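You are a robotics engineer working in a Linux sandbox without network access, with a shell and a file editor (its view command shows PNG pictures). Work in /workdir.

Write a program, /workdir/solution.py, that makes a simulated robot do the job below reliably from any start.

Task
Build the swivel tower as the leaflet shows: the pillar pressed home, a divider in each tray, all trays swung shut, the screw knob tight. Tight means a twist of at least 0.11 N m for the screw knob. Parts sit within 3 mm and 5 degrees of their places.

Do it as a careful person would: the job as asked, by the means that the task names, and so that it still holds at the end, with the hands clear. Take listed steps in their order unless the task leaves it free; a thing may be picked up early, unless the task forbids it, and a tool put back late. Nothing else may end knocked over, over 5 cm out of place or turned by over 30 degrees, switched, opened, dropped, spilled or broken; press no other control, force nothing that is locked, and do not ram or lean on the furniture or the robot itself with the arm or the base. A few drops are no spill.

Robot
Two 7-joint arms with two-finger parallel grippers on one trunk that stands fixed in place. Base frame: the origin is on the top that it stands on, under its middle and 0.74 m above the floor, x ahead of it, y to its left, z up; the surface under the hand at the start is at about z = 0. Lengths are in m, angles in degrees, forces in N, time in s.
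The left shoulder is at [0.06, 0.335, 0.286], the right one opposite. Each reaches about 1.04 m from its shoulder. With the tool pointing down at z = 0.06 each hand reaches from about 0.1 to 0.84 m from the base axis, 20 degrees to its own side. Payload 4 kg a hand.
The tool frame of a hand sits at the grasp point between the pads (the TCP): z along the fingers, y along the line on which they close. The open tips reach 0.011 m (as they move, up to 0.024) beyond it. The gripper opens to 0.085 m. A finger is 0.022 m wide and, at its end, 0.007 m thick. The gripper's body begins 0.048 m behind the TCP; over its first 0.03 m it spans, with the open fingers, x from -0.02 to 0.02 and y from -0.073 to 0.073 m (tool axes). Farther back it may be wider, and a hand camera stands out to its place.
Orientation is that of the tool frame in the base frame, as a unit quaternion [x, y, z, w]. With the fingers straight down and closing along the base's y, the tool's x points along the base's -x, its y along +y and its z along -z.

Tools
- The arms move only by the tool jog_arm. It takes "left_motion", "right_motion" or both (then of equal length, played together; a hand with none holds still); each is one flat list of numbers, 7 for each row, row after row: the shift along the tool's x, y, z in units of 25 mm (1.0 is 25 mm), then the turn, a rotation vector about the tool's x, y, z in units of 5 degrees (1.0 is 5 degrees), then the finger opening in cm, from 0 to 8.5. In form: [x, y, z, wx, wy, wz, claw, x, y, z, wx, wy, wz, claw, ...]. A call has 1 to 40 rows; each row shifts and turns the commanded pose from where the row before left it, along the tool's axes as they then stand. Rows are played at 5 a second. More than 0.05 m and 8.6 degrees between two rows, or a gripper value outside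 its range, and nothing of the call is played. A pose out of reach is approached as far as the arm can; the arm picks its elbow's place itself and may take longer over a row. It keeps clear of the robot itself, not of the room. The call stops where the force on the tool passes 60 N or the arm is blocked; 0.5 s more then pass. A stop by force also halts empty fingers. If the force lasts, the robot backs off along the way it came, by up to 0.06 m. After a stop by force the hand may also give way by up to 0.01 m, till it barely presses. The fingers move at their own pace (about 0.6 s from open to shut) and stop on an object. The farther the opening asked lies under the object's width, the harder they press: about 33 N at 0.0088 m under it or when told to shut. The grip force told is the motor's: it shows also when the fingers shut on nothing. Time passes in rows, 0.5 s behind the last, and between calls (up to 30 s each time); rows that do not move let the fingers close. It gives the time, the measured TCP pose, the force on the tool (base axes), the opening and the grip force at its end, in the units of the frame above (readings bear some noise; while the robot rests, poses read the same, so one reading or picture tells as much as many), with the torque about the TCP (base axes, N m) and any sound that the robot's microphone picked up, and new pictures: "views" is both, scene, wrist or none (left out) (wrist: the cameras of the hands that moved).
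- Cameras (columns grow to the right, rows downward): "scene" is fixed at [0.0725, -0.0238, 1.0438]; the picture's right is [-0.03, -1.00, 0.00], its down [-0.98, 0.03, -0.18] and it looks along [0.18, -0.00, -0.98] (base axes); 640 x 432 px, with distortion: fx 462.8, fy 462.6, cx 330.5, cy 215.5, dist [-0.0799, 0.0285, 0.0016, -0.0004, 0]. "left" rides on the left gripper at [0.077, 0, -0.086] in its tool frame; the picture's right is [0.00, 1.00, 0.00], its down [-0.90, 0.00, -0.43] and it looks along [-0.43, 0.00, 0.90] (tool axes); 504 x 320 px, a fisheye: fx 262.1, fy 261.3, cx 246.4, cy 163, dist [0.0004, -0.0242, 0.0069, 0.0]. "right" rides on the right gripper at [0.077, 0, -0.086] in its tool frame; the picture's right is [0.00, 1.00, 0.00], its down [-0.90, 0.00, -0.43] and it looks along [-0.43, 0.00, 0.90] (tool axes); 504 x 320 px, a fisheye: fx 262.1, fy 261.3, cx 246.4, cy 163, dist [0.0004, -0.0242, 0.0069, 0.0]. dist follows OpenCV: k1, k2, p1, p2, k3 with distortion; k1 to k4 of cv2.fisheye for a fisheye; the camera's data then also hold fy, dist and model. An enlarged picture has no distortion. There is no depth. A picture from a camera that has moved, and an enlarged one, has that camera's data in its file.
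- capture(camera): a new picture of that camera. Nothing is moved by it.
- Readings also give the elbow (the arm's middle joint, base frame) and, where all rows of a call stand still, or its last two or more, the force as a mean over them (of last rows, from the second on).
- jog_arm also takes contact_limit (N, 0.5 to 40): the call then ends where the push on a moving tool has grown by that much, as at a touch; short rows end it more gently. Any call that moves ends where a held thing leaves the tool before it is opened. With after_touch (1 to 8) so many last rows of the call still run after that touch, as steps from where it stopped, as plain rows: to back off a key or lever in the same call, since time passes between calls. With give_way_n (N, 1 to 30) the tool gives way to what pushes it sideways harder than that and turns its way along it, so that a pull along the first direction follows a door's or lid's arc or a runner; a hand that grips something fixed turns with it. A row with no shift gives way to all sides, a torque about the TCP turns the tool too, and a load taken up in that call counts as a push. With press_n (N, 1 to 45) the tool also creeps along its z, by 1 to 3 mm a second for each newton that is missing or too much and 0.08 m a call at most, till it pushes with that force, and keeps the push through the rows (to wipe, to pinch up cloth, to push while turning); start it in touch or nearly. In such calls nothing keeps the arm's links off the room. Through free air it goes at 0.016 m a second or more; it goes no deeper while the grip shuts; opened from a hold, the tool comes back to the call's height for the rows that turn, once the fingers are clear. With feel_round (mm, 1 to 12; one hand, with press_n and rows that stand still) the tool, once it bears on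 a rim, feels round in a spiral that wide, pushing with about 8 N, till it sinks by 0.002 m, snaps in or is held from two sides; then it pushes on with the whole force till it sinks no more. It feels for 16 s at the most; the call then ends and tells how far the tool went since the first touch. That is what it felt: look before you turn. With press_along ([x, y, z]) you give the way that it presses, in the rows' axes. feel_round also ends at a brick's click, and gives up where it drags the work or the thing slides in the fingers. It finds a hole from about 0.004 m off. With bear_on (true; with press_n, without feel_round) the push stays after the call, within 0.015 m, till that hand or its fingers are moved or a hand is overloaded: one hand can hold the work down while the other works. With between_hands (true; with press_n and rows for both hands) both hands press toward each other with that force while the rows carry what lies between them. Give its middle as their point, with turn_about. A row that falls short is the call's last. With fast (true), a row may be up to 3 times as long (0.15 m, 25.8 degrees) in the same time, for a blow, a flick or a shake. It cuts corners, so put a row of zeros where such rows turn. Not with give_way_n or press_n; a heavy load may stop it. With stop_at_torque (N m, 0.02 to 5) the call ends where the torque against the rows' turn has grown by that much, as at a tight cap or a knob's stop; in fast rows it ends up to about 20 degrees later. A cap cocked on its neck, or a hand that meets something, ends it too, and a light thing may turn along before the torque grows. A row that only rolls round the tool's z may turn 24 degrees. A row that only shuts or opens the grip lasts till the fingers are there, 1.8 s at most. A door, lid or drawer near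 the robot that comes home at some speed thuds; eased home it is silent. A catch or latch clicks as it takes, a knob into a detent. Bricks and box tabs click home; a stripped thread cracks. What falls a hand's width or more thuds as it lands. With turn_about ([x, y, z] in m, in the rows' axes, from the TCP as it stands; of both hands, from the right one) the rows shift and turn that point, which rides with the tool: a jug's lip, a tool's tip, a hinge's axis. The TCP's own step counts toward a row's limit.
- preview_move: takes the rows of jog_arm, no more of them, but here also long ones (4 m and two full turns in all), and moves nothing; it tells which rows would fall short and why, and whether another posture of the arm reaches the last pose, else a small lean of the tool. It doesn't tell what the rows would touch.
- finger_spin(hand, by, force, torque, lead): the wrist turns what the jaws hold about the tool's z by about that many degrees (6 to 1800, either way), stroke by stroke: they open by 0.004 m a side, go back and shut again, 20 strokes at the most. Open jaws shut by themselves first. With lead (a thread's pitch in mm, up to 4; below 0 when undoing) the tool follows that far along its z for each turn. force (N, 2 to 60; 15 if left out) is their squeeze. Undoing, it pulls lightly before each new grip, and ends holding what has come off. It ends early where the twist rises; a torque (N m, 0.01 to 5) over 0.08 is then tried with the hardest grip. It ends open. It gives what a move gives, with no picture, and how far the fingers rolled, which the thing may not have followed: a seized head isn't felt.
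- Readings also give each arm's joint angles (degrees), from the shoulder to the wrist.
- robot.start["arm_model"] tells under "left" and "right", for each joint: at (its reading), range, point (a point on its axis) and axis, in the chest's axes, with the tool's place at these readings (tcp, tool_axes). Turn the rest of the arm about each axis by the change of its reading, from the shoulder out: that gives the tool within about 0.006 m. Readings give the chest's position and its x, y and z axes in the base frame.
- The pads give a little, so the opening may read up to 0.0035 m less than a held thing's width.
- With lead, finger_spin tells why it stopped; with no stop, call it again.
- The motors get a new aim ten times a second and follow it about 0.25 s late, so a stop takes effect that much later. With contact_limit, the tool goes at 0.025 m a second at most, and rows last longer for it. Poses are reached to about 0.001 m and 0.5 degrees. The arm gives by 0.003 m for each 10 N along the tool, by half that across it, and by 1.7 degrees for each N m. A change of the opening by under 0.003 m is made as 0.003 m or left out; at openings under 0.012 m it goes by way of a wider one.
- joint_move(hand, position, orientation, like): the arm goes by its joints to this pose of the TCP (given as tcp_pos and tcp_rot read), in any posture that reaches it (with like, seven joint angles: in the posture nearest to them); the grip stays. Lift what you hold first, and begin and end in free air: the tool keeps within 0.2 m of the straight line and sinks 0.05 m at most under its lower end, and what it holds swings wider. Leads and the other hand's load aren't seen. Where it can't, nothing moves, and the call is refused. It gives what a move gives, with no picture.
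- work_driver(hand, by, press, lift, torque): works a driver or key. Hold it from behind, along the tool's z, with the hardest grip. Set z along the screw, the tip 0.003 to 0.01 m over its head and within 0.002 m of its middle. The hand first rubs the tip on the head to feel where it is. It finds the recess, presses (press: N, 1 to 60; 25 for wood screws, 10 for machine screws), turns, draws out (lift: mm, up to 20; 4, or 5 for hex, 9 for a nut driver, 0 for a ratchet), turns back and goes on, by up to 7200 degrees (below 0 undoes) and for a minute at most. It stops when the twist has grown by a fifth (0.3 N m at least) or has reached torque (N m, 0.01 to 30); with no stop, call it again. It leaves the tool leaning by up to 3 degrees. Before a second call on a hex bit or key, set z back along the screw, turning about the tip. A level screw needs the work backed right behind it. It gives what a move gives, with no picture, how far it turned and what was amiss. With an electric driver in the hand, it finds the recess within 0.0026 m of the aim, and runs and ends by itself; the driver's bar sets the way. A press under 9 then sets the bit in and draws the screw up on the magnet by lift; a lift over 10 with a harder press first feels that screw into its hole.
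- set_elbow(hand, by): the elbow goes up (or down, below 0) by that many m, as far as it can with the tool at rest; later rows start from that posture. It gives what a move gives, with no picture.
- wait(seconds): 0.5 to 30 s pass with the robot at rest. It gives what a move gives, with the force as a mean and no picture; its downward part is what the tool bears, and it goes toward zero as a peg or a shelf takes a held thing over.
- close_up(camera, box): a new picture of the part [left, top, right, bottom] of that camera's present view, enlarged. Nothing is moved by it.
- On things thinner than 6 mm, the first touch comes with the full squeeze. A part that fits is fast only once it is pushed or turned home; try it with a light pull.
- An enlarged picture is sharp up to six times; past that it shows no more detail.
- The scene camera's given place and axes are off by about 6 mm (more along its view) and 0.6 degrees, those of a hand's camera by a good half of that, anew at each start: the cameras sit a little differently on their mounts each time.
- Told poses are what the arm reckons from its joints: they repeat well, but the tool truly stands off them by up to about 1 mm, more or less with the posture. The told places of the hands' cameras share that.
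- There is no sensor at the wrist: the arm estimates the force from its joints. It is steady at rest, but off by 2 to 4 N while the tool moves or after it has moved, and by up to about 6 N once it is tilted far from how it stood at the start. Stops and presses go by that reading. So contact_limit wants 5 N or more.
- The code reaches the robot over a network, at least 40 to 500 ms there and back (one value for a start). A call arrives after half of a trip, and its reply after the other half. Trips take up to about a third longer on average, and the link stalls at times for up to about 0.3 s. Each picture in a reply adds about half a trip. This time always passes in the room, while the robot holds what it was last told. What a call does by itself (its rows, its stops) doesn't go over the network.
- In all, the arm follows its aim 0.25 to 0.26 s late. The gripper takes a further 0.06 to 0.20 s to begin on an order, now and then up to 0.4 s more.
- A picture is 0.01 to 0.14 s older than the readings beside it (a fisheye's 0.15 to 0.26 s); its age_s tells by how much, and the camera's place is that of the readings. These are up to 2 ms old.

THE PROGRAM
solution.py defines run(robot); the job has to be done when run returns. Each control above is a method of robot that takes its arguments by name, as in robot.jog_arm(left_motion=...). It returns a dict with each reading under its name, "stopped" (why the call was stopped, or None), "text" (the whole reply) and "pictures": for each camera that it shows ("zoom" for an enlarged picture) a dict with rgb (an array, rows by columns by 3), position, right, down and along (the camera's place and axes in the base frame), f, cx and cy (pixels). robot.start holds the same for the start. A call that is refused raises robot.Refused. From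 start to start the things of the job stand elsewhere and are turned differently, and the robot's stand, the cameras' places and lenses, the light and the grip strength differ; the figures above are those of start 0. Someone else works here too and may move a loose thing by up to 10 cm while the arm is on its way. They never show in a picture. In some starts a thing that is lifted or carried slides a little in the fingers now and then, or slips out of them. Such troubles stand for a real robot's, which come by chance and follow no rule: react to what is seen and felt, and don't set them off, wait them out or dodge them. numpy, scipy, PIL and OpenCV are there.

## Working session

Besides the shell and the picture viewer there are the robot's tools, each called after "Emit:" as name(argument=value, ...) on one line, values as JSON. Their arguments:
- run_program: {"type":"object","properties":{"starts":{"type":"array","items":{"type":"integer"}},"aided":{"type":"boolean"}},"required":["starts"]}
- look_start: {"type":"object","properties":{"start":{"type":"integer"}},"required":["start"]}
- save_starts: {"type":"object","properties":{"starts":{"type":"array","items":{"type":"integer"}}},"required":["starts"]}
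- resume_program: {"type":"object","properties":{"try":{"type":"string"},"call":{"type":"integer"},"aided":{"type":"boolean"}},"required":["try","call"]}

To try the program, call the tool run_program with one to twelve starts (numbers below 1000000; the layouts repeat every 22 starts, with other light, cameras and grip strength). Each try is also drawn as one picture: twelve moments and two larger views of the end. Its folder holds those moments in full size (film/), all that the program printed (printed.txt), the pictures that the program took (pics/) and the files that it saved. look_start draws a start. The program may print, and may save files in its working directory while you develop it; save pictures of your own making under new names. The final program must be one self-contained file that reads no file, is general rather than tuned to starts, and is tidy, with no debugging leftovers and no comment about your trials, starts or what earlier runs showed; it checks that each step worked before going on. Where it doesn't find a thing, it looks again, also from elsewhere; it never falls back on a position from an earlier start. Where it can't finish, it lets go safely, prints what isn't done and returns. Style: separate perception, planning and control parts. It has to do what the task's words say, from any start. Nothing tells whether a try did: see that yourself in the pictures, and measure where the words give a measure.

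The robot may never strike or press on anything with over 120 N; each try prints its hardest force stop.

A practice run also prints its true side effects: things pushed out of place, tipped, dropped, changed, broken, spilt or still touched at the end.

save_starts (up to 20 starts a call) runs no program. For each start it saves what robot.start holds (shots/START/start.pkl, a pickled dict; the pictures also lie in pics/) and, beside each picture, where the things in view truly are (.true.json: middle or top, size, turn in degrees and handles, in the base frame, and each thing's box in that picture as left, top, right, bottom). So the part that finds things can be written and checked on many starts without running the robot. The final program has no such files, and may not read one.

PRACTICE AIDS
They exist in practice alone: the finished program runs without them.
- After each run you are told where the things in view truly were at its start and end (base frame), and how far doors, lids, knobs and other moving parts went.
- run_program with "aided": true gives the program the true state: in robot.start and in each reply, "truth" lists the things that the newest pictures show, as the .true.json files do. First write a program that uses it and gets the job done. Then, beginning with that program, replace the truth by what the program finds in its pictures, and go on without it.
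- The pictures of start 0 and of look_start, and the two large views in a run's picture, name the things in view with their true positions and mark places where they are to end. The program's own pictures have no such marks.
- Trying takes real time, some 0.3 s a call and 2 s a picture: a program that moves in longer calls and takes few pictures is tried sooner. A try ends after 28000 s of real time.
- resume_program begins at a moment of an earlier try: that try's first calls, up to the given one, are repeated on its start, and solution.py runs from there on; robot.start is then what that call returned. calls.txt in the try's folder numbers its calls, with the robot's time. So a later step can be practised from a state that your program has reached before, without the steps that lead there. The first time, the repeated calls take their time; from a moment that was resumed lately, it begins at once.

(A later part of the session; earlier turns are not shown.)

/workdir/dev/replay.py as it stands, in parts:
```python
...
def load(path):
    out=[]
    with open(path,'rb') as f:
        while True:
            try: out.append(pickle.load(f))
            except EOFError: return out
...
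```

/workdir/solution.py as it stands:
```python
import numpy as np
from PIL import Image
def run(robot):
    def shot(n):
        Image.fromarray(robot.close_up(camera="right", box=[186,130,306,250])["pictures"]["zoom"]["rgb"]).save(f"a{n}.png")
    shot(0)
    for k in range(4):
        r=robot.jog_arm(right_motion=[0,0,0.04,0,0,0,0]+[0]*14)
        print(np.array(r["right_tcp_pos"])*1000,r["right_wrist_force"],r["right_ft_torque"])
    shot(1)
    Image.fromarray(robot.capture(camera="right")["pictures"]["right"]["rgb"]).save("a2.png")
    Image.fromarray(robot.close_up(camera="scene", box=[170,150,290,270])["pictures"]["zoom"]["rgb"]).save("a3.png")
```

```bash
cd /workdir; sed -n 1,420p src/40_planning.py
```

```text
# ======================================================================================
# Planning
# ======================================================================================

@dataclass(eq=False)
class Grip:
    """A way to hold a part."""
    pose: np.ndarray    # of the tool, in the part's frame
    width: float        # the opening that holds the part
    opening: float      # the opening that goes round it
    cost: float

    @property
    def lean(self):
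        """How far the tool leans when the part is upright."""
        return 180 - tilt_of(self.pose)


@dataclass(eq=False)
class Kind:
    """A kind of part: its shape and the ways to hold it."""
    shape: Shape
    grips: list                 # those in which it can be fitted
    spare: list                 # those that only serve to set it upright after a fall
    turns: tuple = (0,)         # turns about its z that leave it the same
    leeway: float = 2.5 * MM    # how far from its seat it may be seen to sit


@dataclass
class Step:
    """A step of the leaflet: a part, its seat in the tower, and the height where it enters."""
    name: str
    kind: Kind
    seat: np.ndarray
    entry: float

    @property
    def lift(self):
        """How far above its seat the part is clear of the tower."""
        return self.entry - self.seat[2, 3] + 7 * MM


def pinch(at, lean, depth, width, room, cost=0.0):
    """A grip that closes along the y of a frame, with the tips `depth` beyond its origin.

    The tool comes down along the frame's z, leaning toward its x.  The depth, the part's width
    and the room beside each open finger are in millimetres.
    """
    pose = at @ turn_y(lean) @ shift(z=finger_reach(width * MM) - depth * MM) @ DOWN
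    return Grip(pose, width * MM, (width + 2 * room) * MM, cost)


def spot_at(x, y, z):
    return shift(x * MM, y * MM, z * MM)


def both_ways(grips):
    """Grips with the camera on either side."""
    return [replace(grip, pose=grip.pose @ turn_z(roll)) for grip in grips for roll in (0, 180)]


def round_grips(height, depth, width, room, leans, cost=0):
    """Grips from all sides on something round that stands on the part's axis."""
    return both_ways(pinch(spot_at(0, 0, height) @ turn_z(yaw), lean, depth, width, room,
                           cost + min(lean / 25, 2))
                     for lean in leans for yaw in range(0, 360 if lean % 180 else 180, 15))


def wall_grips():
    """Grips on a tray's wall; the best are upright and let the camera look down on the sleeve."""
    grips = both_ways(pinch(turn_z(angle - 90) @ spot_at(0, 39.4, 17), lean, 7, 4.5, 6.75)
                      for angle in (-62, -45, -30, 32, 50, 130, 148, 210, 225, 242)
                      for lean in (0, 12, -12, 24, -24, 35, -35))
    return [replace(grip, cost=grip.lean / 25 + 2 * max(-grip.pose[2, 0], 0)
                    + ((inv(grip.pose) @ ROD)[0, 3] < -0.015)) for grip in grips]


def edge_grips():
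    """Grips on a divider's top edge; those that lean keep the knuckles off the rod."""
    ways = ((0, 11.5, 0), (16, 11.5, 6), (13, 11.8, 12), (10, 12.7, 17), (6, 14, 24), (0, 15, 30))
    return both_ways(pinch(spot_at(side * offset, 0, height), side * lean, 0, 3, 5.5,
                           lean / 40 + offset / 40)
                     for offset, height, lean in ways for side in (1, -1))


def fallen_divider_grips():
    """Grips across a divider that lies flat, and on its faces from the ends and from below."""
    across = [pinch(spot_at(x, 0, 10) @ turn_x(side * 90), lean, 2 - abs(lean) / 7, 20, 6,
                    abs(lean) / 15 + (24 - abs(x)) / 20)
              for x in (24, -24, 12, -12, 0) for side in (1, -1) for lean in (0, 18, -18)]
    ends = [pinch(spot_at(side * 28, 0, 10), side * lean, 4, 3, 5.5, 0.5)
            for side in (1, -1) for lean in (55, 90, 125, 155)]
    below = [pinch(spot_at(x, 0, 8), 180, 0, 3, 5.5, 1) for x in (22, -22, 0)]
    return both_ways(across + ends + below)


def face_grips(radius, height, thickness, angles):
    """Grips on both faces of a disc, from its rim."""
    return both_ways(pinch(turn_z(angle) @ spot_at(radius, 0, height) @ turn_y(90) @ turn_z(90),
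                           0, 0, thickness, 6, 1) for angle in angles)


def ear_grips(at, depth, width, leans):
    """Grips across something round that stands out from a disc at a frame's x."""
    return both_ways(pinch(at, lean, depth, width, 6, 1.5) for lean in leans)


ANY_TURN = tuple(range(0, 360, 15))
PILLAR_KIND = Kind(
    PILLAR, round_grips(103, 12, 16, 12, (0, 15, 28)),
    round_grips(100, 1, 16, 8, (45, 58)) + round_grips(85, 3, 16, 8, (58,))
    + round_grips(64, 5, 16, 8, (90, 115)) + round_grips(30, 5, 16, 8, (90, 125, 180)),
    ANY_TURN, 8 * MM)
TRAY_KIND = Kind(
    TRAY, wall_grips(),
    face_grips(26, 12, 24, (-60, -30, 0, 30, 150, 180, 210, 240))
    + ear_grips(spot_at(0, 55, 11) @ turn_z(90), 2, 19, (55, 90, 120, 150, 180)),
    leeway=5 * MM)
DIVIDER_KIND = Kind(DIVIDER, edge_grips(), fallen_divider_grips(), (0, 180), 4 * MM)
LID_KIND = Kind(
    LID, round_grips(18, 8, 17, 9.5, (0,)) + round_grips(19, 4, 17, 9.5, (18, 32)),
    round_grips(20, 0, 17, 8, (52,)) + face_grips(27, 3.5, 7, (-120, -90, -60, -30, 0, 30, 135))
    + ear_grips(spot_at(0, 55, 5) @ turn_z(90), 2, 25, (90, 120, 150, 180))
    + ear_grips(spot_at(-53, 0, 5) @ turn_z(180), 2, 22, (90, 120, 150, 180)))
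KNOB_KIND = Kind(
    KNOB, round_grips(15, 7, 28, 8, (0,)),
    round_grips(15, 5, 28, 8, (18, 33)) + round_grips(14, 2, 28, 7, (45, 57))
    + round_grips(5, 0, 18, 7, (180,)) + round_grips(14, 3, 28, 6, (90, 125, 155), cost=2),
    ANY_TURN, 9 * MM)
TURNING_GRIP = KNOB_KIND.grips[0]


def leaflet():
    """The steps of the leaflet, in their order."""
    steps = [Step("pillar", PILLAR_KIND, PEG @ shift(z=FOOT_TOP), PEG_TOP)]
    for level, tray in enumerate(TRAY_HUES):
        base = FOOT_TOP + level * TRAY_HEIGHT
        steps += [Step(tray, TRAY_KIND, shift(z=base), STUD_TOP),
                  Step(f"divider of the {tray}", DIVIDER_KIND, shift(z=base + TRAY_FLOOR),
                       base + TRAY_HEIGHT)]
    return steps + [Step("lid", LID_KIND, shift(z=LID_SEAT), STUD_TOP),
                    Step("knob", KNOB_KIND, ROD @ shift(z=THREAD_START), STUD_TOP)]


class Chain:
    """The kinematics of one arm."""
    WRIST = 0.3095
    LEAST_ROOM = np.radians([5, 4, 5, 3, 5, 3, 6])    # what each joint keeps from its ends

    def __init__(self, model, chest):
        self.zero, self.limits = np.radians(model["at"]), np.radians(model["range"])
        self.limits[4] = np.radians([-110, 110])    # farther round, the wrist would flip over
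        self.refused = []                           # joints that the robot would not swing to
        self.points = place(chest, model["point"])
        self.axes = unit(np.array(model["axis"]) @ chest[:3, :3].T)
        tool = shift(*model["tcp"])
        tool[:3, :3] = Rotation.from_matrix(np.array(model["tool_axes"]).T).as_matrix()
        self.tool = chest @ tool
        self.base, self.shoulder = shift(*self.points[0, :2]), self.points[1]
        self.upper = norm(self.points[3] - self.points[1])
        self.fore = norm(self.points[5] - self.points[3])

    def forward(self, joints):
        """The tool's pose, the Jacobian and the elbow's place."""
        rotation, offset, points, axes = np.eye(3), np.zeros(3), [], []
        for point, axis, angle in zip(self.points, self.axes, joints - self.zero):
            points.append(rotation @ point + offset)
            axes.append(rotation @ axis)
            rotation = rotation @ cv2.Rodrigues(axis * angle)[0]
            offset = points[-1] - rotation @ point
        pose = shift(*offset)
        pose[:3, :3] = rotation
        pose = pose @ self.tool
        return pose, np.c_[np.cross(axes, pose[:3, 3] - points), axes].T, points[3]

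    def solve(self, joints, pose, free=1.0, rounds=6):
        """The nearest joints that reach a pose, moving only the free ones, and the elbow's place."""
        for _ in range(rounds):
            now, jacobian, elbow = self.forward(joints)
            jacobian = jacobian * free
            turned = cv2.Rodrigues(pose[:3, :3] @ now[:3, :3].T)[0].ravel()
            error = np.r_[pose[:3, 3] - now[:3, 3], turned]
            step = jacobian.T @ np.linalg.solve(jacobian @ jacobian.T + 1e-5 * np.eye(6), error)
            joints = joints + step / max(1, 2 * abs(step).max())
            if norm(error) < 0.01:
                return joints, elbow
        return None, None

    def follow(self, joints, poses):
        """The joints along a path, moved as little as can be, as the arm does it.

        Returns the last joints and the elbow's places, or None if a joint nears its end.
        """
        least, elbows = np.minimum(self.LEAST_ROOM, self.room(joints) - 0.01), []
        for pose in poses:
            joints, elbow = self.solve(joints, pose)
            if joints is None or (self.room(joints) < least).any():
                return None
            elbows.append(elbow)
        return joints, np.array(elbows)

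    def natural(self, pose, swivel):
        """The joints that reach a pose with the elbow up and the third at `swivel`, or None."""
        joints = np.radians([0, 15, swivel, 90, 0, 75, 0])
        have, want = (complex(*(self.wrist(tool) - self.shoulder)[:2])
                      for tool in (self.forward(joints)[0], pose))
        joints[0] = np.angle(want / have) * np.sign(self.axes[0, 2])
        tool, jacobian, _ = self.forward(joints)
        joints[6] = np.radians(yaw_of(inv(tool) @ pose)) * np.sign(jacobian[3:, 6] @ tool[:3, 2])
        joints = self.solve(joints, pose, np.arange(7) != 2, 20)[0]
        if joints is None:
            return None
        joints = np.radians(wrap(np.degrees(joints)))
        return joints if (self.room(joints) > self.LEAST_ROOM).all() else None

    def room(self, joints):
        return np.minimum(joints - self.limits[:, 0], self.limits[:, 1] - joints)

    def wrist(self, pose):
        return pose[:3, 3] - self.WRIST * pose[:3, 2]

    def forearm(self, pose):
        """The direction of the forearm with the elbow up."""
        out = self.wrist(pose) - self.shoulder
        length = norm(out)
        along = np.clip((length ** 2 + self.fore ** 2 - self.upper ** 2) / (2 * length),
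                        -self.fore, self.fore)
        under = unit(out * out[2] - [0, 0, length ** 2])
        return (out / length * along + under * np.sqrt(self.fore ** 2 - along ** 2)) / self.fore

    def roll(self, pose):
        """About the angle of the last joint for a pose: 180 with the camera toward the base."""
        x, y, _ = self.forearm(pose) @ pose[:3, :3]
        return np.degrees(np.arctan2(-y, x))

    def upright(self, point, roll):
        """The pose that points straight down at a point with the given roll."""
        pose = shift(*point) @ DOWN
        return pose @ turn_z(roll - self.roll(pose))

    def is_easy(self, joints):
        """Whether the elbow is still near its highest place and the shoulder is not wound up."""
        pose, _, elbow = self.forward(joints)
        out = unit(self.wrist(pose) - self.shoulder)
        aside = unit(np.cross([0, 0, 1], out)) @ (elbow - self.shoulder)
        return abs(aside) < 0.17 and abs(joints[2]) < np.radians(80)

    def strain(self, pose):
        """How awkward a pose is with the elbow up: 0 is easy, inf is out of reach."""
        out = self.wrist(pose) - self.shoulder
        length = norm(out)
        if not 0.252 < length < self.upper + self.fore - 0.018:
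            return np.inf
        forearm, side = self.forearm(pose), unit(np.cross([0, 0, 1], out))
        ahead, aside, under = np.array([forearm, side, np.cross(side, forearm)]) @ pose[:3, 2]
        bend, twist = np.degrees(np.arctan2([np.hypot(aside, under), abs(aside)], [ahead, under]))
        over = np.maximum([(0.29 - length) / 0.04, (length - 0.66) / 0.05, (bend - 98) / 12,
                           (32 - bend) / 14, (twist - 70) / 20, (abs(self.roll(pose)) - 140) / 25], 0)
        return np.inf if bend > 113 or twist > 105 else float((over ** 2).sum())

    def balls(self, poses, elbows):
        """Balls (x, y, z, radius) that hold the arm and its hand at each pose of a path."""
        poses, share = np.array(poses), np.linspace(0.2, 1, 5)[:, None, None]
        wrists = poses[:, :3, 3] - self.WRIST * poses[:, :3, 2]
        links = np.vstack([self.shoulder + share * (elbows - self.shoulder),
                           elbows + share * (wrists - elbows)]).reshape(-1, 3)
        hand = np.vstack([place(pose, HAND_BALLS[:, :3]) for pose in poses])
        return np.vstack([np.c_[links, np.full(len(links), 0.05)],
                          np.c_[hand, np.tile(HAND_BALLS[:, 3], len(poses))]])


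HAND_BALLS = np.array([(0, 0, -250, 50), (0, 0, -195, 48), (0, 0, -135, 45), (55, 22, -158, 35),
                       (55, -22, -158, 35), (80, 0, -105, 27), (-38, 0, -105, 28), (0, 0, -80, 35),
                       (0, 48, -68, 28), (0, -48, -68, 28), (0, 0, -30, 32), (0, 0, 5, 22)]) * MM


def ball_gap(first, second):
    return (cdist(first[:, :3], second[:, :3]) - first[:, 3:] - second[:, 3]).min()


def glide(start, end, step=0.048, angle=8.3, extra_roll=0, pivot=None):
    """Poses from one pose to another: in a straight line, or in an arc round `pivot`."""
    axis = np.cross(start[:3, 2], end[:3, 2])
    swing = unit(axis) * np.arctan2(norm(axis), start[:3, 2] @ end[:3, 2])
    roll = yaw_of(inv(turn(swing) @ start) @ end) + extra_roll
    a, b = start[:3, 3], end[:3, 3]
    length = norm(b - a)
    if pivot is not None:
        first, last = complex(*a[:2] - pivot), complex(*b[:2] - pivot)
        length = np.hypot(abs(np.log(last / first)) * max(abs(first), abs(last)), b[2] - a[2])
    count = int(np.ceil(max(1, length / step, np.hypot(roll, np.degrees(norm(swing))) / angle)))
    poses = []
    for t in np.arange(1, count + 1) / count:
        pose = turn(swing * t) @ start @ turn_z(roll * t)
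        pose[:3, 3] = a + (b - a) * t
        if pivot is not None:
            spot = first * (last / first) ** t
            pose[:2, 3] = pivot + [spot.real, spot.imag]
        poses.append(pose)
    return poses


def raised(pose, height):
    """The pose, lifted to at least that height."""
    return shift(z=max(height - pose[2, 3], 0)) @ pose


def climb(start, end):
    """The poses straight up or down from one pose to another; none if they are the same."""
    return glide(start, end) if abs(end[2, 3] - start[2, 3]) > 1e-6 else []


@dataclass
class Route:
    """A way for an arm, the joints at its end and the room that it sweeps.

    A leg is a list of poses for the tool, or one pose with the joints to swing to.
    """
    legs: list
    joints: np.ndarray
    balls: np.ndarray

    def __add__(self, later):
        return Route(self.legs + later.legs, later.joints, np.vstack([self.balls, later.balls]))


@dataclass
class Site:
    """Where a part is taken or put, what stands round it, and from how far above it is reached."""
    pose: np.ndarray
    things: list
    above: float
    crowding: dict = field(default_factory=dict)    # by the tool's pose
    visits: dict = field(default_factory=dict)      # by arm and grip


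@dataclass
class Transfer:
    """A way to carry a part: which arm holds it how, and the pose that it is put to."""
    side: str
    grip: Grip
    target: np.ndarray
    cost: float
    balls: np.ndarray = None


def opposite(side):
    return "left" if side == "right" else "right"


def way_out(pose):
    """The steepest direction in which a part slides out between the pads."""
    return unit(np.array([0, 0, 1]) - pose[2, 1] * pose[:3, 1])


def robot_solids(chains):
    """The fixed parts of the robot: the arms' bases and the camera pole."""
    solids = [cylinder(55, (0, 80)), box((-110, 75), (-30, 30), (0, 125)),
              cylinder(20, (0, 1000)).moved(shift(0.02) @ turn_y(-13))]
    for chain in chains.values():
        solids += [cylinder(50, (0, 200)).moved(chain.base),
                   cylinder(72, (200, 350)).moved(chain.base)]
    return solids


def bench_solids(bench):
    """What surrounds the work place, in the frame of the pillar's stand with the rack at -y.

    The leaflets lean behind stand and rack, a neighbour's things lie beyond the rack, and
    walls close the bench at the back and at its other end, where one more leaflet leans.
    """
    slope = shift(0.058) @ turn_y(36)
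    solids = [box((0, 150), span, (0, 335)).moved(slope) for span in ((-178, 258), (-790, -350))]
    solids += [box((-230, 60), (-700, -290), (0, 80)), cylinder(24, (0, 46), (-80, 345)),
               box((-250, 250), (430, 800), (0, 40)), box((290, 400), (-1500, 1500), (0, 2000)),
               box((-1000, 400), (800, 900), (0, 2000)), box((-1050, -600), (600, 800), (0, 270))]
    return [solid.moved(bench) for solid in solids]


def lookouts(near, spacing):
    """Places to search from, the nearest first: a grid over the bench, and one in its gaps."""
    steps = [step for step in itertools.product(range(-16, 17), repeat=2) if sum(step) % 2 == 0]
    steps.sort(key=lambda step: norm(step) + 3 * (step[0] % 2))
    spots = near[:2, 3] + np.array(steps) * spacing / 2
    return [shift(x, y) for x, y in spots if 0.03 < x < 0.7 and abs(y) < 0.8]


class Planner:
    """Chooses arms, grips and routes that keep clear of everything known."""
    HOVER, HEADROOM, STANDOFF = 0.06, 0.21, 0.08
    TABLE = box((-2000, 2000), (-2000, 2000), (-100, 0))

    def __init__(self, chains):
        self.chains, self.robot, self.bench = chains, robot_solids(chains), []
        self.place, self.skins = shift(), {}
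        self.shunned = []    # tool poses at which taking the present part has failed
        self.neighbour = {side: cylinder(60, (200, 720)).moved(chains[opposite(side)].base)
                          for side in chains}

    def set_bench(self, pose):
        self.place, self.bench = pose, bench_solids(pose)

    def vantage(self, spot):
        """The point from which a hand looks down on a place, well off where the wall may be."""
        farthest = self.place[1, 3] + 0.65 if self.bench else 0.3
        return np.clip(spot[:3, 3], (0.22, -0.8, 0.32), (0.44, farthest, 0.32))

    def skin(self, gap):
        """Points on the fingers and on the rest of the hand."""
        if gap not in self.skins:
            self.skins[gap] = [np.vstack([solid.surface(spacing) for solid in solids(gap)])
                               for solids, spacing in ((finger_solids, 7 * MM),
                                                       (hand_solids, 12 * MM))]
        return self.skins[gap]

    def crowding(self, pose, gap, things):
        """How near the hand comes to things at a pose: 0 is free, inf is too near."""
        fingers, hand = (place(pose, points) for points in self.skin(gap))
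```

```bash
cd /workdir; sed -n 421,740p src/40_planning.py
```

```text
        balls = place(pose, HAND_BALLS[:, :3])

        def near(solids):
            return [s for s in solids if (s.distance(balls) - HAND_BALLS[:, 3]).min() < 0.045]

        things, fixed = near(things), near(self.robot + self.bench)
        spare = min(clearance(fingers, [*things, self.TABLE]) * 4 - 6 * MM,
                    clearance(hand, things) - 4 * MM, hand[:, 2].min() - 0.015,
                    clearance(np.vstack([fingers, hand]), fixed) - 8 * MM)
        return np.inf if spare < 0 else 1.5 * max(1 - spare / 0.012, 0) ** 2

    def sweep(self, side, poses, elbows):
        """The balls that an arm sweeps, or None if it would meet the bench or the other arm."""
        balls = self.chains[side].balls(poses, np.array(elbows))
        links = balls[:-len(HAND_BALLS) * len(poses)]
        hit = any((solid.distance(links[:, :3]) < links[:, 3]).any() for solid in self.bench)
        hit |= (self.neighbour[side].distance(balls[:, :3]) < balls[:, 3] + 0.005).any()
        return None if hit else balls

    def trace(self, side, joints, poses):
        """The route along given poses, or None if the arm cannot follow them."""
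        if not poses:
            return Route([], joints, np.empty((0, 4)))
        followed = self.chains[side].follow(joints, poses)
        balls = self.sweep(side, poses, followed[1]) if followed else None
        return None if balls is None else Route([(poses, None)], followed[0], balls)

    def route(self, side, joints, start, end, things, load=(), dip=0.0, fussy=False):
        """A route up, across and down, from whose end the tool can sink by `dip` and rise again.

        `load` holds points of a carried part in the tool frame.  A fussy route must leave the
        arm in a good posture.
        """
        body = np.vstack([HAND_BALLS, *(np.r_[point, 0] for point in load)])
        fixed = [*self.bench, *self.robot, self.TABLE]

        def gaps(poses, solids):
            centres = np.stack([place(pose, body[:, :3]) for pose in poses])
            return np.array([(solid.distance(centres) - body[:, 3]).min() for solid in solids])

        allowed = gaps([start, end], fixed) - 4 * MM

        def clear(poses, margin):
            least = np.r_[np.minimum(allowed, margin), [margin] * len(things)]
            return (gaps(poses, fixed + things) > least).all()

        low = shift(z=-dip) @ end
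        onward = climb(end, low) + climb(low, raised(end, self.HEADROOM if dip else 0))
        glides, spare = itertools.tee(self.glides(side, joints, start, end, clear))
        easy = (route for route in glides if self.chains[side].is_easy(route.joints))
        swings, high = self.swings(side, joints, start, end, clear), raised(end, self.HEADROOM)
        both = (first + then for first in self.glides(side, joints, start, high, clear)
                for then in self.swings(side, first.joints, high, end, clear))
        routes = itertools.chain(easy, swings, both, () if fussy else spare)
        return next((route for route in routes if self.trace(side, route.joints, onward)), None)

    def glides(self, side, joints, start, end, clear):
        """The lowest clear routes in rows: a straight one, and one round the shoulder."""
        chain = self.chains[side]
        roll = 360 * round((chain.roll(end) - chain.roll(start) - yaw_of(inv(start) @ end)) / 360)
        for pivot in (None, chain.shoulder[:2]):
            for height in np.arange(min(start[2, 3], end[2, 3]), 0.45, 0.02):
                up, over = raised(start, height), raised(end, height)
                if clear([up, *glide(up, over, 0.02, 12, roll, pivot)], 0.015):
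                    poses = (climb(start, up) + glide(up, over, extra_roll=roll, pivot=pivot)
                             + climb(over, end))
                    route = self.trace(side, joints, poses)
                    if route:
                        yield route
                    break

    def swings(self, side, joints, start, end, clear):
        """Clear routes that cross over by the joints, into the posture with the elbow up."""
        chain = self.chains[side]
        heights = np.arange(min(start[2, 3], end[2, 3]), 0.45, 0.03)
        for swivel in (0, 35, -35):
            for height in heights[heights > 0.11]:
                up, over = raised(start, height), raised(end, height)
                goal = chain.natural(over, swivel)
                if goal is None or any(abs(goal - other).max() < 0.3 for other in chain.refused):
                    continue
                first = self.trace(side, joints, climb(start, up))
                last = first and self.trace(side, goal, climb(over, end))
                if not last:
                    continue
                poses, _, elbows = zip(*map(chain.forward, np.linspace(first.joints, goal, 24)))
                balls, path = self.sweep(side, poses, elbows), np.array(poses)[:, :3, 3]
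                if (balls is not None and balls[:, 2].min() > 0.08 and clear(poses, 0.035)
                        and cdist(path, np.linspace(path[0], path[-1])).min(1).max() < 0.18
                        and path[:, 2].min() > height - 0.04):
                    yield first + Route([(over, goal)], goal, balls) + last
                    break

    def parking(self, side, joints, start, things, wanted, taken):
        """A route that leaves the room that is `wanted` and keeps out of the room that is `taken`."""
        chain, outward = self.chains[side], 1 if side == "left" else -1
        roll = np.clip(chain.roll(start), -120, 120)
        for margin, out, angle in itertools.product((0.12, 0.06, 0.02, 0), (0.38, 0.5),
                                                    range(-20, 121, 20)):
            point = place(chain.base @ turn_z(outward * angle), (out, 0, 0.32))
            end = chain.upright(point, roll)
            hand = np.c_[place(end, HAND_BALLS[:, :3]), HAND_BALLS[:, 3]]
            if ball_gap(hand, wanted) < margin or clearance(hand[:, :3], self.bench) < 0.07:
                continue
            route = self.route(side, joints, start, end, things)
            if (route and ball_gap(chain.balls([end], chain.forward(route.joints)[2][None]), wanted)
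                    > margin and ball_gap(route.balls, taken) > -0.01):
                return route
        return None

    def roll_range(self, side, joints, pose, gap, things):
        """The least and the greatest roll that the tool can take on the spot, and their room."""
        chain, ends, balls = self.chains[side], [], [np.empty((0, 4))]
        for way in (-1, 1):
            at, roll = joints, chain.roll(pose)
            while way * roll < 120:
                rolled = chain.upright(pose[:3, 3], roll + 8 * way)
                route = self.crowding(rolled, gap, things) < np.inf and self.trace(side, at, [rolled])
                if not route:
                    break
                at, roll = route.joints, roll + 8 * way
                balls.append(route.balls)
            ends.append(roll)
        return *ends, np.vstack(balls)

    def picks(self, source, arms, grips):
        """All ways to take a part that are in reach and clear, the cheapest first."""
        picks = []
        for (side, (_, now)), grip in itertools.product(arms.items(), grips):
            chain, pose = self.chains[side], source.pose @ grip.pose
            if pose[2, 2] < -0.4:
                failed = sum(norm((pose - other)[:3, 3]) < 0.012
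                             and abs(pose[:3, 1] @ other[:3, 1]) > 0.9 for other in self.shunned)
                cost = (grip.cost + 2 * failed + self.effort(side, source, pose, grip.opening)
                        + abs(chain.roll(pose) - chain.roll(now)) / 600)
                picks += [Transfer(side, grip, None, cost)] * bool(cost < np.inf)
        return sorted(picks, key=lambda pick: pick.cost)

    def choices(self, kind, source, target, picks):
        """The transfers that begin with some picks and end clear, the cheapest first."""
        choices = []
        for pick, angle in itertools.product(picks, kind.turns):
            chain, grip, part = self.chains[pick.side], pick.grip, target.pose @ turn_z(angle)
            cost = pick.cost + self.effort(pick.side, target, part @ grip.pose, grip.opening)
            if cost < np.inf:
                cost += abs(chain.roll(part @ grip.pose) - chain.roll(source.pose @ grip.pose)) / 600
                choices.append(Transfer(pick.side, grip, part, cost))
        return sorted(choices, key=lambda choice: choice.cost)

    def effort(self, side, site, pose, opening):
        """How hard it is for an arm to work at a pose: 0 is easy, inf is impossible."""
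        chain = self.chains[side]
        strain, room = chain.strain(pose), self.neighbour[side].distance(chain.wrist(pose))
        if strain == np.inf or room < 0.06:
            return np.inf
        strain += max((0.16 - room) / 0.05, 0) ** 2
        key = tuple(np.rint(pose[:3].ravel() * 1000).astype(int))
        if key not in site.crowding:
            site.crowding[key] = self.crowding(pose, opening, site.things)
        return strain + site.crowding[key]

    def visit(self, side, joints, start, site, low, load=()):
        """The route to a site, down to a pose there and up again, or None."""
        high = shift(z=site.above) @ low
        over = self.route(side, joints, start, high, site.things, load, site.above, True)
        dip = over and self.trace(side, over.joints, climb(high, low) + climb(low, high))
        return dip and over + dip

    def rehearse(self, kind, source, target, choice, arms):
        """Whether the arm can make a transfer from where it is; notes the room that it needs."""
        side, grip = choice.side, choice.grip
        if (side, grip) not in source.visits:
            source.visits[side, grip] = self.visit(side, *arms[side], source, source.pose @ grip.pose)
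        route = source.visits[side, grip]
        if route and target:
            start = shift(z=source.above) @ source.pose @ grip.pose
            load = place(inv(grip.pose), kind.shape.skin())
            then = self.visit(side, route.joints, start, target, choice.target @ grip.pose, load)
            route = then and route + then
        choice.balls = route and route.balls
        return bool(route)

    def transfer(self, kind, source, target, arms, picks):
        """The cheapest transfer that an arm can follow, or None; with no target, a mere pick."""
        tried = []
        for choice in self.choices(kind, source, target, picks) if target else picks:
            pick = source.pose @ choice.grip.pose
            alike = sum(side == choice.side and norm(pose - pick) < 0.3 for side, pose in tried)
            if alike < 2 and len(tried) < 16:
                if self.rehearse(kind, source, target, choice, arms):
                    return choice
                tried.append((choice.side, pick))
        return None

    def free_spots(self, shape, things):
        """A few places on the table with room for a part, as near to both arms as can be."""
        radius = norm(shape.skin()[:, :2], axis=1).max() / MM
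        disc = np.vstack([arc((radius + 8) * share, 2, spacing=8) for share in (1, 0.7, 0.35)])

        def ease(spot):
            return sum(min(chain.strain(chain.upright(place(spot, (0, 0, 0.03)), 0)), 3)
                       for chain in self.chains.values())

        def room(spot):
            return clearance(place(spot, disc[:, :3]), things + self.robot + self.bench)

        spots = [self.place @ shift(x, y) for x in np.arange(-0.39, -0.02, 0.03)
                 for y in np.arange(-0.23, 0.36, 0.03)]
        chosen = []
        for spot in sorted(spots, key=lambda spot: ease(spot) - 5 * min(room(spot), 0.04)):
            if len(chosen) < 6 and room(spot) > 0 and all(apart(spot, s) > 0.07 for s in chosen):
                chosen.append(spot)
        return chosen

    def stops(self, kind, things, target, arms):
        """Where a part may be stood on its way to a target, each with the cost of going on."""
        stops = []
        for spot in self.free_spots(kind.shape, things):
            for angle in (0,) if kind.turns == ANY_TURN else np.arange(4) * 90 / len(kind.turns):
                stop = Site(spot @ turn_z(angle), things, self.HOVER)
                onward = self.choices(kind, stop, target, self.picks(stop, arms, kind.grips))
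                stops.append((onward[0].cost if onward else 100, stop))
        return sorted(stops, key=lambda stop: stop[0])

    def relay(self, kind, source, stops, arms, picks):
        """The cheapest transfer to one of some stops, and its cost with that of going on."""
        ways = [(choice.cost + onward, stop) for onward, stop in stops
                for choice in self.choices(kind, source, stop, picks)[:1]]
        for cost, stop in sorted(ways, key=lambda way: way[0])[:8]:
            choice = self.transfer(kind, source, stop, arms, picks)
            if choice:
                return cost, choice
        return np.inf, None

    def landings(self, kind, side, grip, stops):
        """The poses at which an arm can stand a part that it holds, the best first."""
        costs = [(onward + self.effort(side, stop, pose @ grip.pose, grip.opening), pose)
                 for onward, stop in stops for pose in (stop.pose @ turn_z(a) for a in kind.turns)]
        return [pose for cost, pose in sorted(costs, key=lambda way: way[0]) if cost < 100]

    def layings(self, kind, side, grip, things):
        """The poses at which an arm that points straight down can lay down a part that it holds."""
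        height = max(place(inv(grip.pose), kind.shape.skin())[:, 2].max(), finger_reach(grip.width))
        return [self.chains[side].upright(place(spot, (0, 0, height)), roll) @ inv(grip.pose)
                for spot in self.free_spots(kind.shape, things) for roll in (0, 90, -90)]

    def can_share(self, first, second):
        """Whether two hands keep clear of each other in their grips on one part."""
        if first.pose[:3, 2] @ second.pose[:3, 2] > 0.55:
            return False
        for still, moving in ((first, second), (second, first)):
            solids = [solid.moved(inv(moving.pose) @ still.pose)
                      for solid in finger_solids(still.width) + hand_solids(still.width)]
            for gap, back in ((moving.width, 0), (moving.opening, 0), (moving.opening, 0.02)):
                if clearance(np.vstack(self.skin(gap)) - [0, 0, back], solids) < 4 * MM:
                    return False
        return True

    def takeovers(self, kind, side, held, stops):
        """Grips for the other arm on a held part: first those in which it can stand the part,
        then those from which it can hand it back in such a grip, then any that lean less."""
        grips = sorted(kind.grips + kind.spare, key=lambda grip: grip.cost + grip.lean / 100)

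        @functools.cache
        def stands(side, grip):
            return grip.lean < 60 and any(
                onward < 100 and self.chains[side].strain(stop.pose @ turn_z(angle) @ grip.pose) < 2
                for onward, stop in stops for angle in kind.turns[::2])

        def returns(grip):
            return any(stands(side, other) and self.can_share(grip, other) for other in grips[:150])

        for suits in (lambda grip: stands(opposite(side), grip), returns,
                      lambda grip: grip.lean < held.lean - 30):
            yield from (grip for grip in grips if self.can_share(held, grip) and suits(grip))

    def meetings(self, side, held, taken, things):
        """The poses of a part at which the other arm can take it over, each with its cost."""
        across = unit(held.pose[:3, 2] - taken.pose[:3, 2]) * (-1 if side == "left" else 1)
        frame = shift(*held.pose[:3, 3])
        frame[:3, :3] = Rotation.align_vectors([across], [[0, 1, 0]])[0].as_matrix()
        hands, found = ((side, held), (opposite(side), taken)), []
        middle = np.clip(self.place[1, 3], -0.3, 0.3)
        for roll, pitch in itertools.product(range(-45, 46, 15), range(0, 360, 20)):
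            attitude = turn_x(roll) @ turn_y(pitch) @ inv(frame)
            if max((attitude @ grip.pose)[2, 2] for _, grip in hands) > 0.05:
                continue
            for x, y, yaw in itertools.product((0.26, 0.36), (0, middle / 2, middle), (0, 30, -30)):
                pose = shift(x, y, 0.23) @ turn_z(yaw) @ attitude
                cost = sum(self.chains[arm].strain(pose @ grip.pose) for arm, grip in hands)
                found.append((cost + 3 * abs(y - middle) + abs(roll) / 90 + abs(yaw) / 90, pose))
        site = Site(shift(), things, 0)
        found = [(cost + sum(self.effort(arm, site, pose @ grip.pose, grip.opening)
                             for arm, grip in hands), pose)
                 for cost, pose in sorted(found, key=lambda way: way[0])[:12]]
        return [way for way in found if way[0] < 12]

    def handover(self, kind, side, held, stops, arms, things):
        """How the other arm can take over a held part, or None."""
        taker, ways = opposite(side), []
        for grip in itertools.islice(self.takeovers(kind, side, held, stops), 40):
            ways += [Transfer(taker, grip, pose, cost + grip.cost)
                     for cost, pose in self.meetings(side, held, grip, things)[:3]]
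            if len(ways) > 15:
                break
        load = place(inv(held.pose), kind.shape.skin())
        for way in sorted(ways, key=lambda way: way.cost):
            giving, taking = way.target @ held.pose, way.target @ way.grip.pose
            out, ready = (pose @ shift(z=-self.STANDOFF) for pose in (giving, taking))
            first = self.route(side, *arms[side], giving, things, load)
            held_out = hand_at(giving, held.width) + Body(kind.shape, way.target).solids()
            second = first and self.route(taker, *arms[taker], ready, things + held_out)
            if (second and self.trace(taker, second.joints, glide(ready, taking))
                    and self.trace(side, first.joints, glide(giving, out))):
                return way
        return None
```

```bash
cd /workdir/dev; cat > dv.py <<'E'
"""dv.py RUN...: the divider slot calls (13 rows with contact limit) and what follows"""
from replay import *
np.set_printoptions(precision=1,suppress=True,linewidth=200)
for run in sys.argv[1:]:
    L=load(f'/workdir/runs/{run}/log.pkl')
    for n,(name,kw,r) in enumerate(L):
        if name=='jog_arm' and 'contact_limit' in kw and not isinstance(r,str):
            a='left' if 'left_motion' in kw else 'right'
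            rows=np.array(kw[f'{a}_motion']).reshape(-1,7)
            if len(rows)==13 and abs(rows[2,:6]).max()<1e-6 and abs(rows[4,:6]).max()<1e-6 and rows[0,6]==0:
                z0=L[n-1][2][f'{a}_tcp_pos'][2]
                s=f"{run} {n} {a[0]}"
                if not r['stopped']: continue
                for k in (n,n+1,n+2):
                    rr=L[k][2]
                    if L[k][0]=='jog_arm': s+=f" | h {(rr[f'{a}_tcp_pos'][2]-z0)*1000+27:.1f} F {np.array(rr[f'{a}_wrist_force'])} {'STOP' if rr['stopped'] else ''}"
                    else: s+=' | '+L[k][0]; break
                print(s)
E
OMP_NUM_THREADS=1 python3 dv.py $(cd ../runs; ls -d 024_*)
```

```text
024_start39 95 l | h 10.5 F [ 0.2 -1.2  0.8] STOP | h 9.9 F [ 1.2 -1.3 -1. ] STOP | h 9.9 F [ 1.1 -1.3 -0.8] 
024_start39 105 l | h 9.3 F [ 0.5 -0.8 -2.4] STOP | h 0.1 F [ 1.4 -1.  -1. ]  | close_up
024_start41 66 r | h 13.0 F [-0.3  0.5  0.8] STOP | h 13.0 F [-0.1  0.1  0.3] STOP | h 13.0 F [0.1 0.2 0.2] 
024_start41 76 r | h 12.9 F [0.9 0.6 0.6] STOP | h 12.7 F [0.8 0.1 0.8] STOP | h 12.7 F [0.9 0.2 0.6] 
024_start41 99 r | h 13.5 F [ 0.8 -0.3  2.5] STOP | h 13.4 F [ 1.2 -0.5  2.5] STOP | h 13.4 F [ 1.3 -0.4  2.5] 
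024_start41 109 r | h 13.5 F [-0.7 -0.4  0.6] STOP | h 13.4 F [-0.6 -0.1  0.7] STOP | h 13.6 F [-0.5  0.1  0.9] 
```

```bash
cd /workdir/runs; ls 024_start41 | head -20; cat 024_start41/printed.txt | head -40
```

```text
calls.txt
film
film.png
log.pkl
pics
printed.txt
solution.py
divider of the blue tray: it met something above its place
divider of the blue tray: it met something above its place
divider of the blue tray: it met something above its place
divider of the blue tray: it met something above its place
divider of the yellow tray: the right arm fell short: stopped in row 5 (right hand): the held thing left the tool; the commanded pose is now the measured one
stroke 247 439 sunk 3.1 tower -0.3 False
stroke 248 687 sunk 2.9 tower -0.2 False
stroke 248 934 sunk 2.6 tower -0.1 False
stroke 248 1181 sunk 2.5 tower -0.0 False
stroke 248 1429 sunk 2.3 tower -0.1 False
stroke 248 1676 sunk 2.5 tower -0.3 False
stroke 248 1924 sunk 2.6 tower -0.3 False
stroke 186 2109 sunk 2.5 tower 0.3 False
stroke 16 2125 sunk 0.0 tower -0.2 False
stroke 16 2142 sunk 0.3 tower -0.2 False
stroke 16 2158 sunk 0.0 tower -0.2 False
stroke 14 2172 sunk 0.0 tower 0.1 False
stroke 16 2188 sunk 1.3 tower -0.2 False
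stroke 16 2204 sunk 0.1 tower 0.2 False
stroke 16 2220 sunk 0.2 tower -0.3 False
stroke 16 2235 sunk 0.4 tower 0.2 False
stroke 16 2251 sunk 3.1 tower -0.6 False
stroke 16 2267 sunk 3.2 tower 0.4 False
The tower is built.
```

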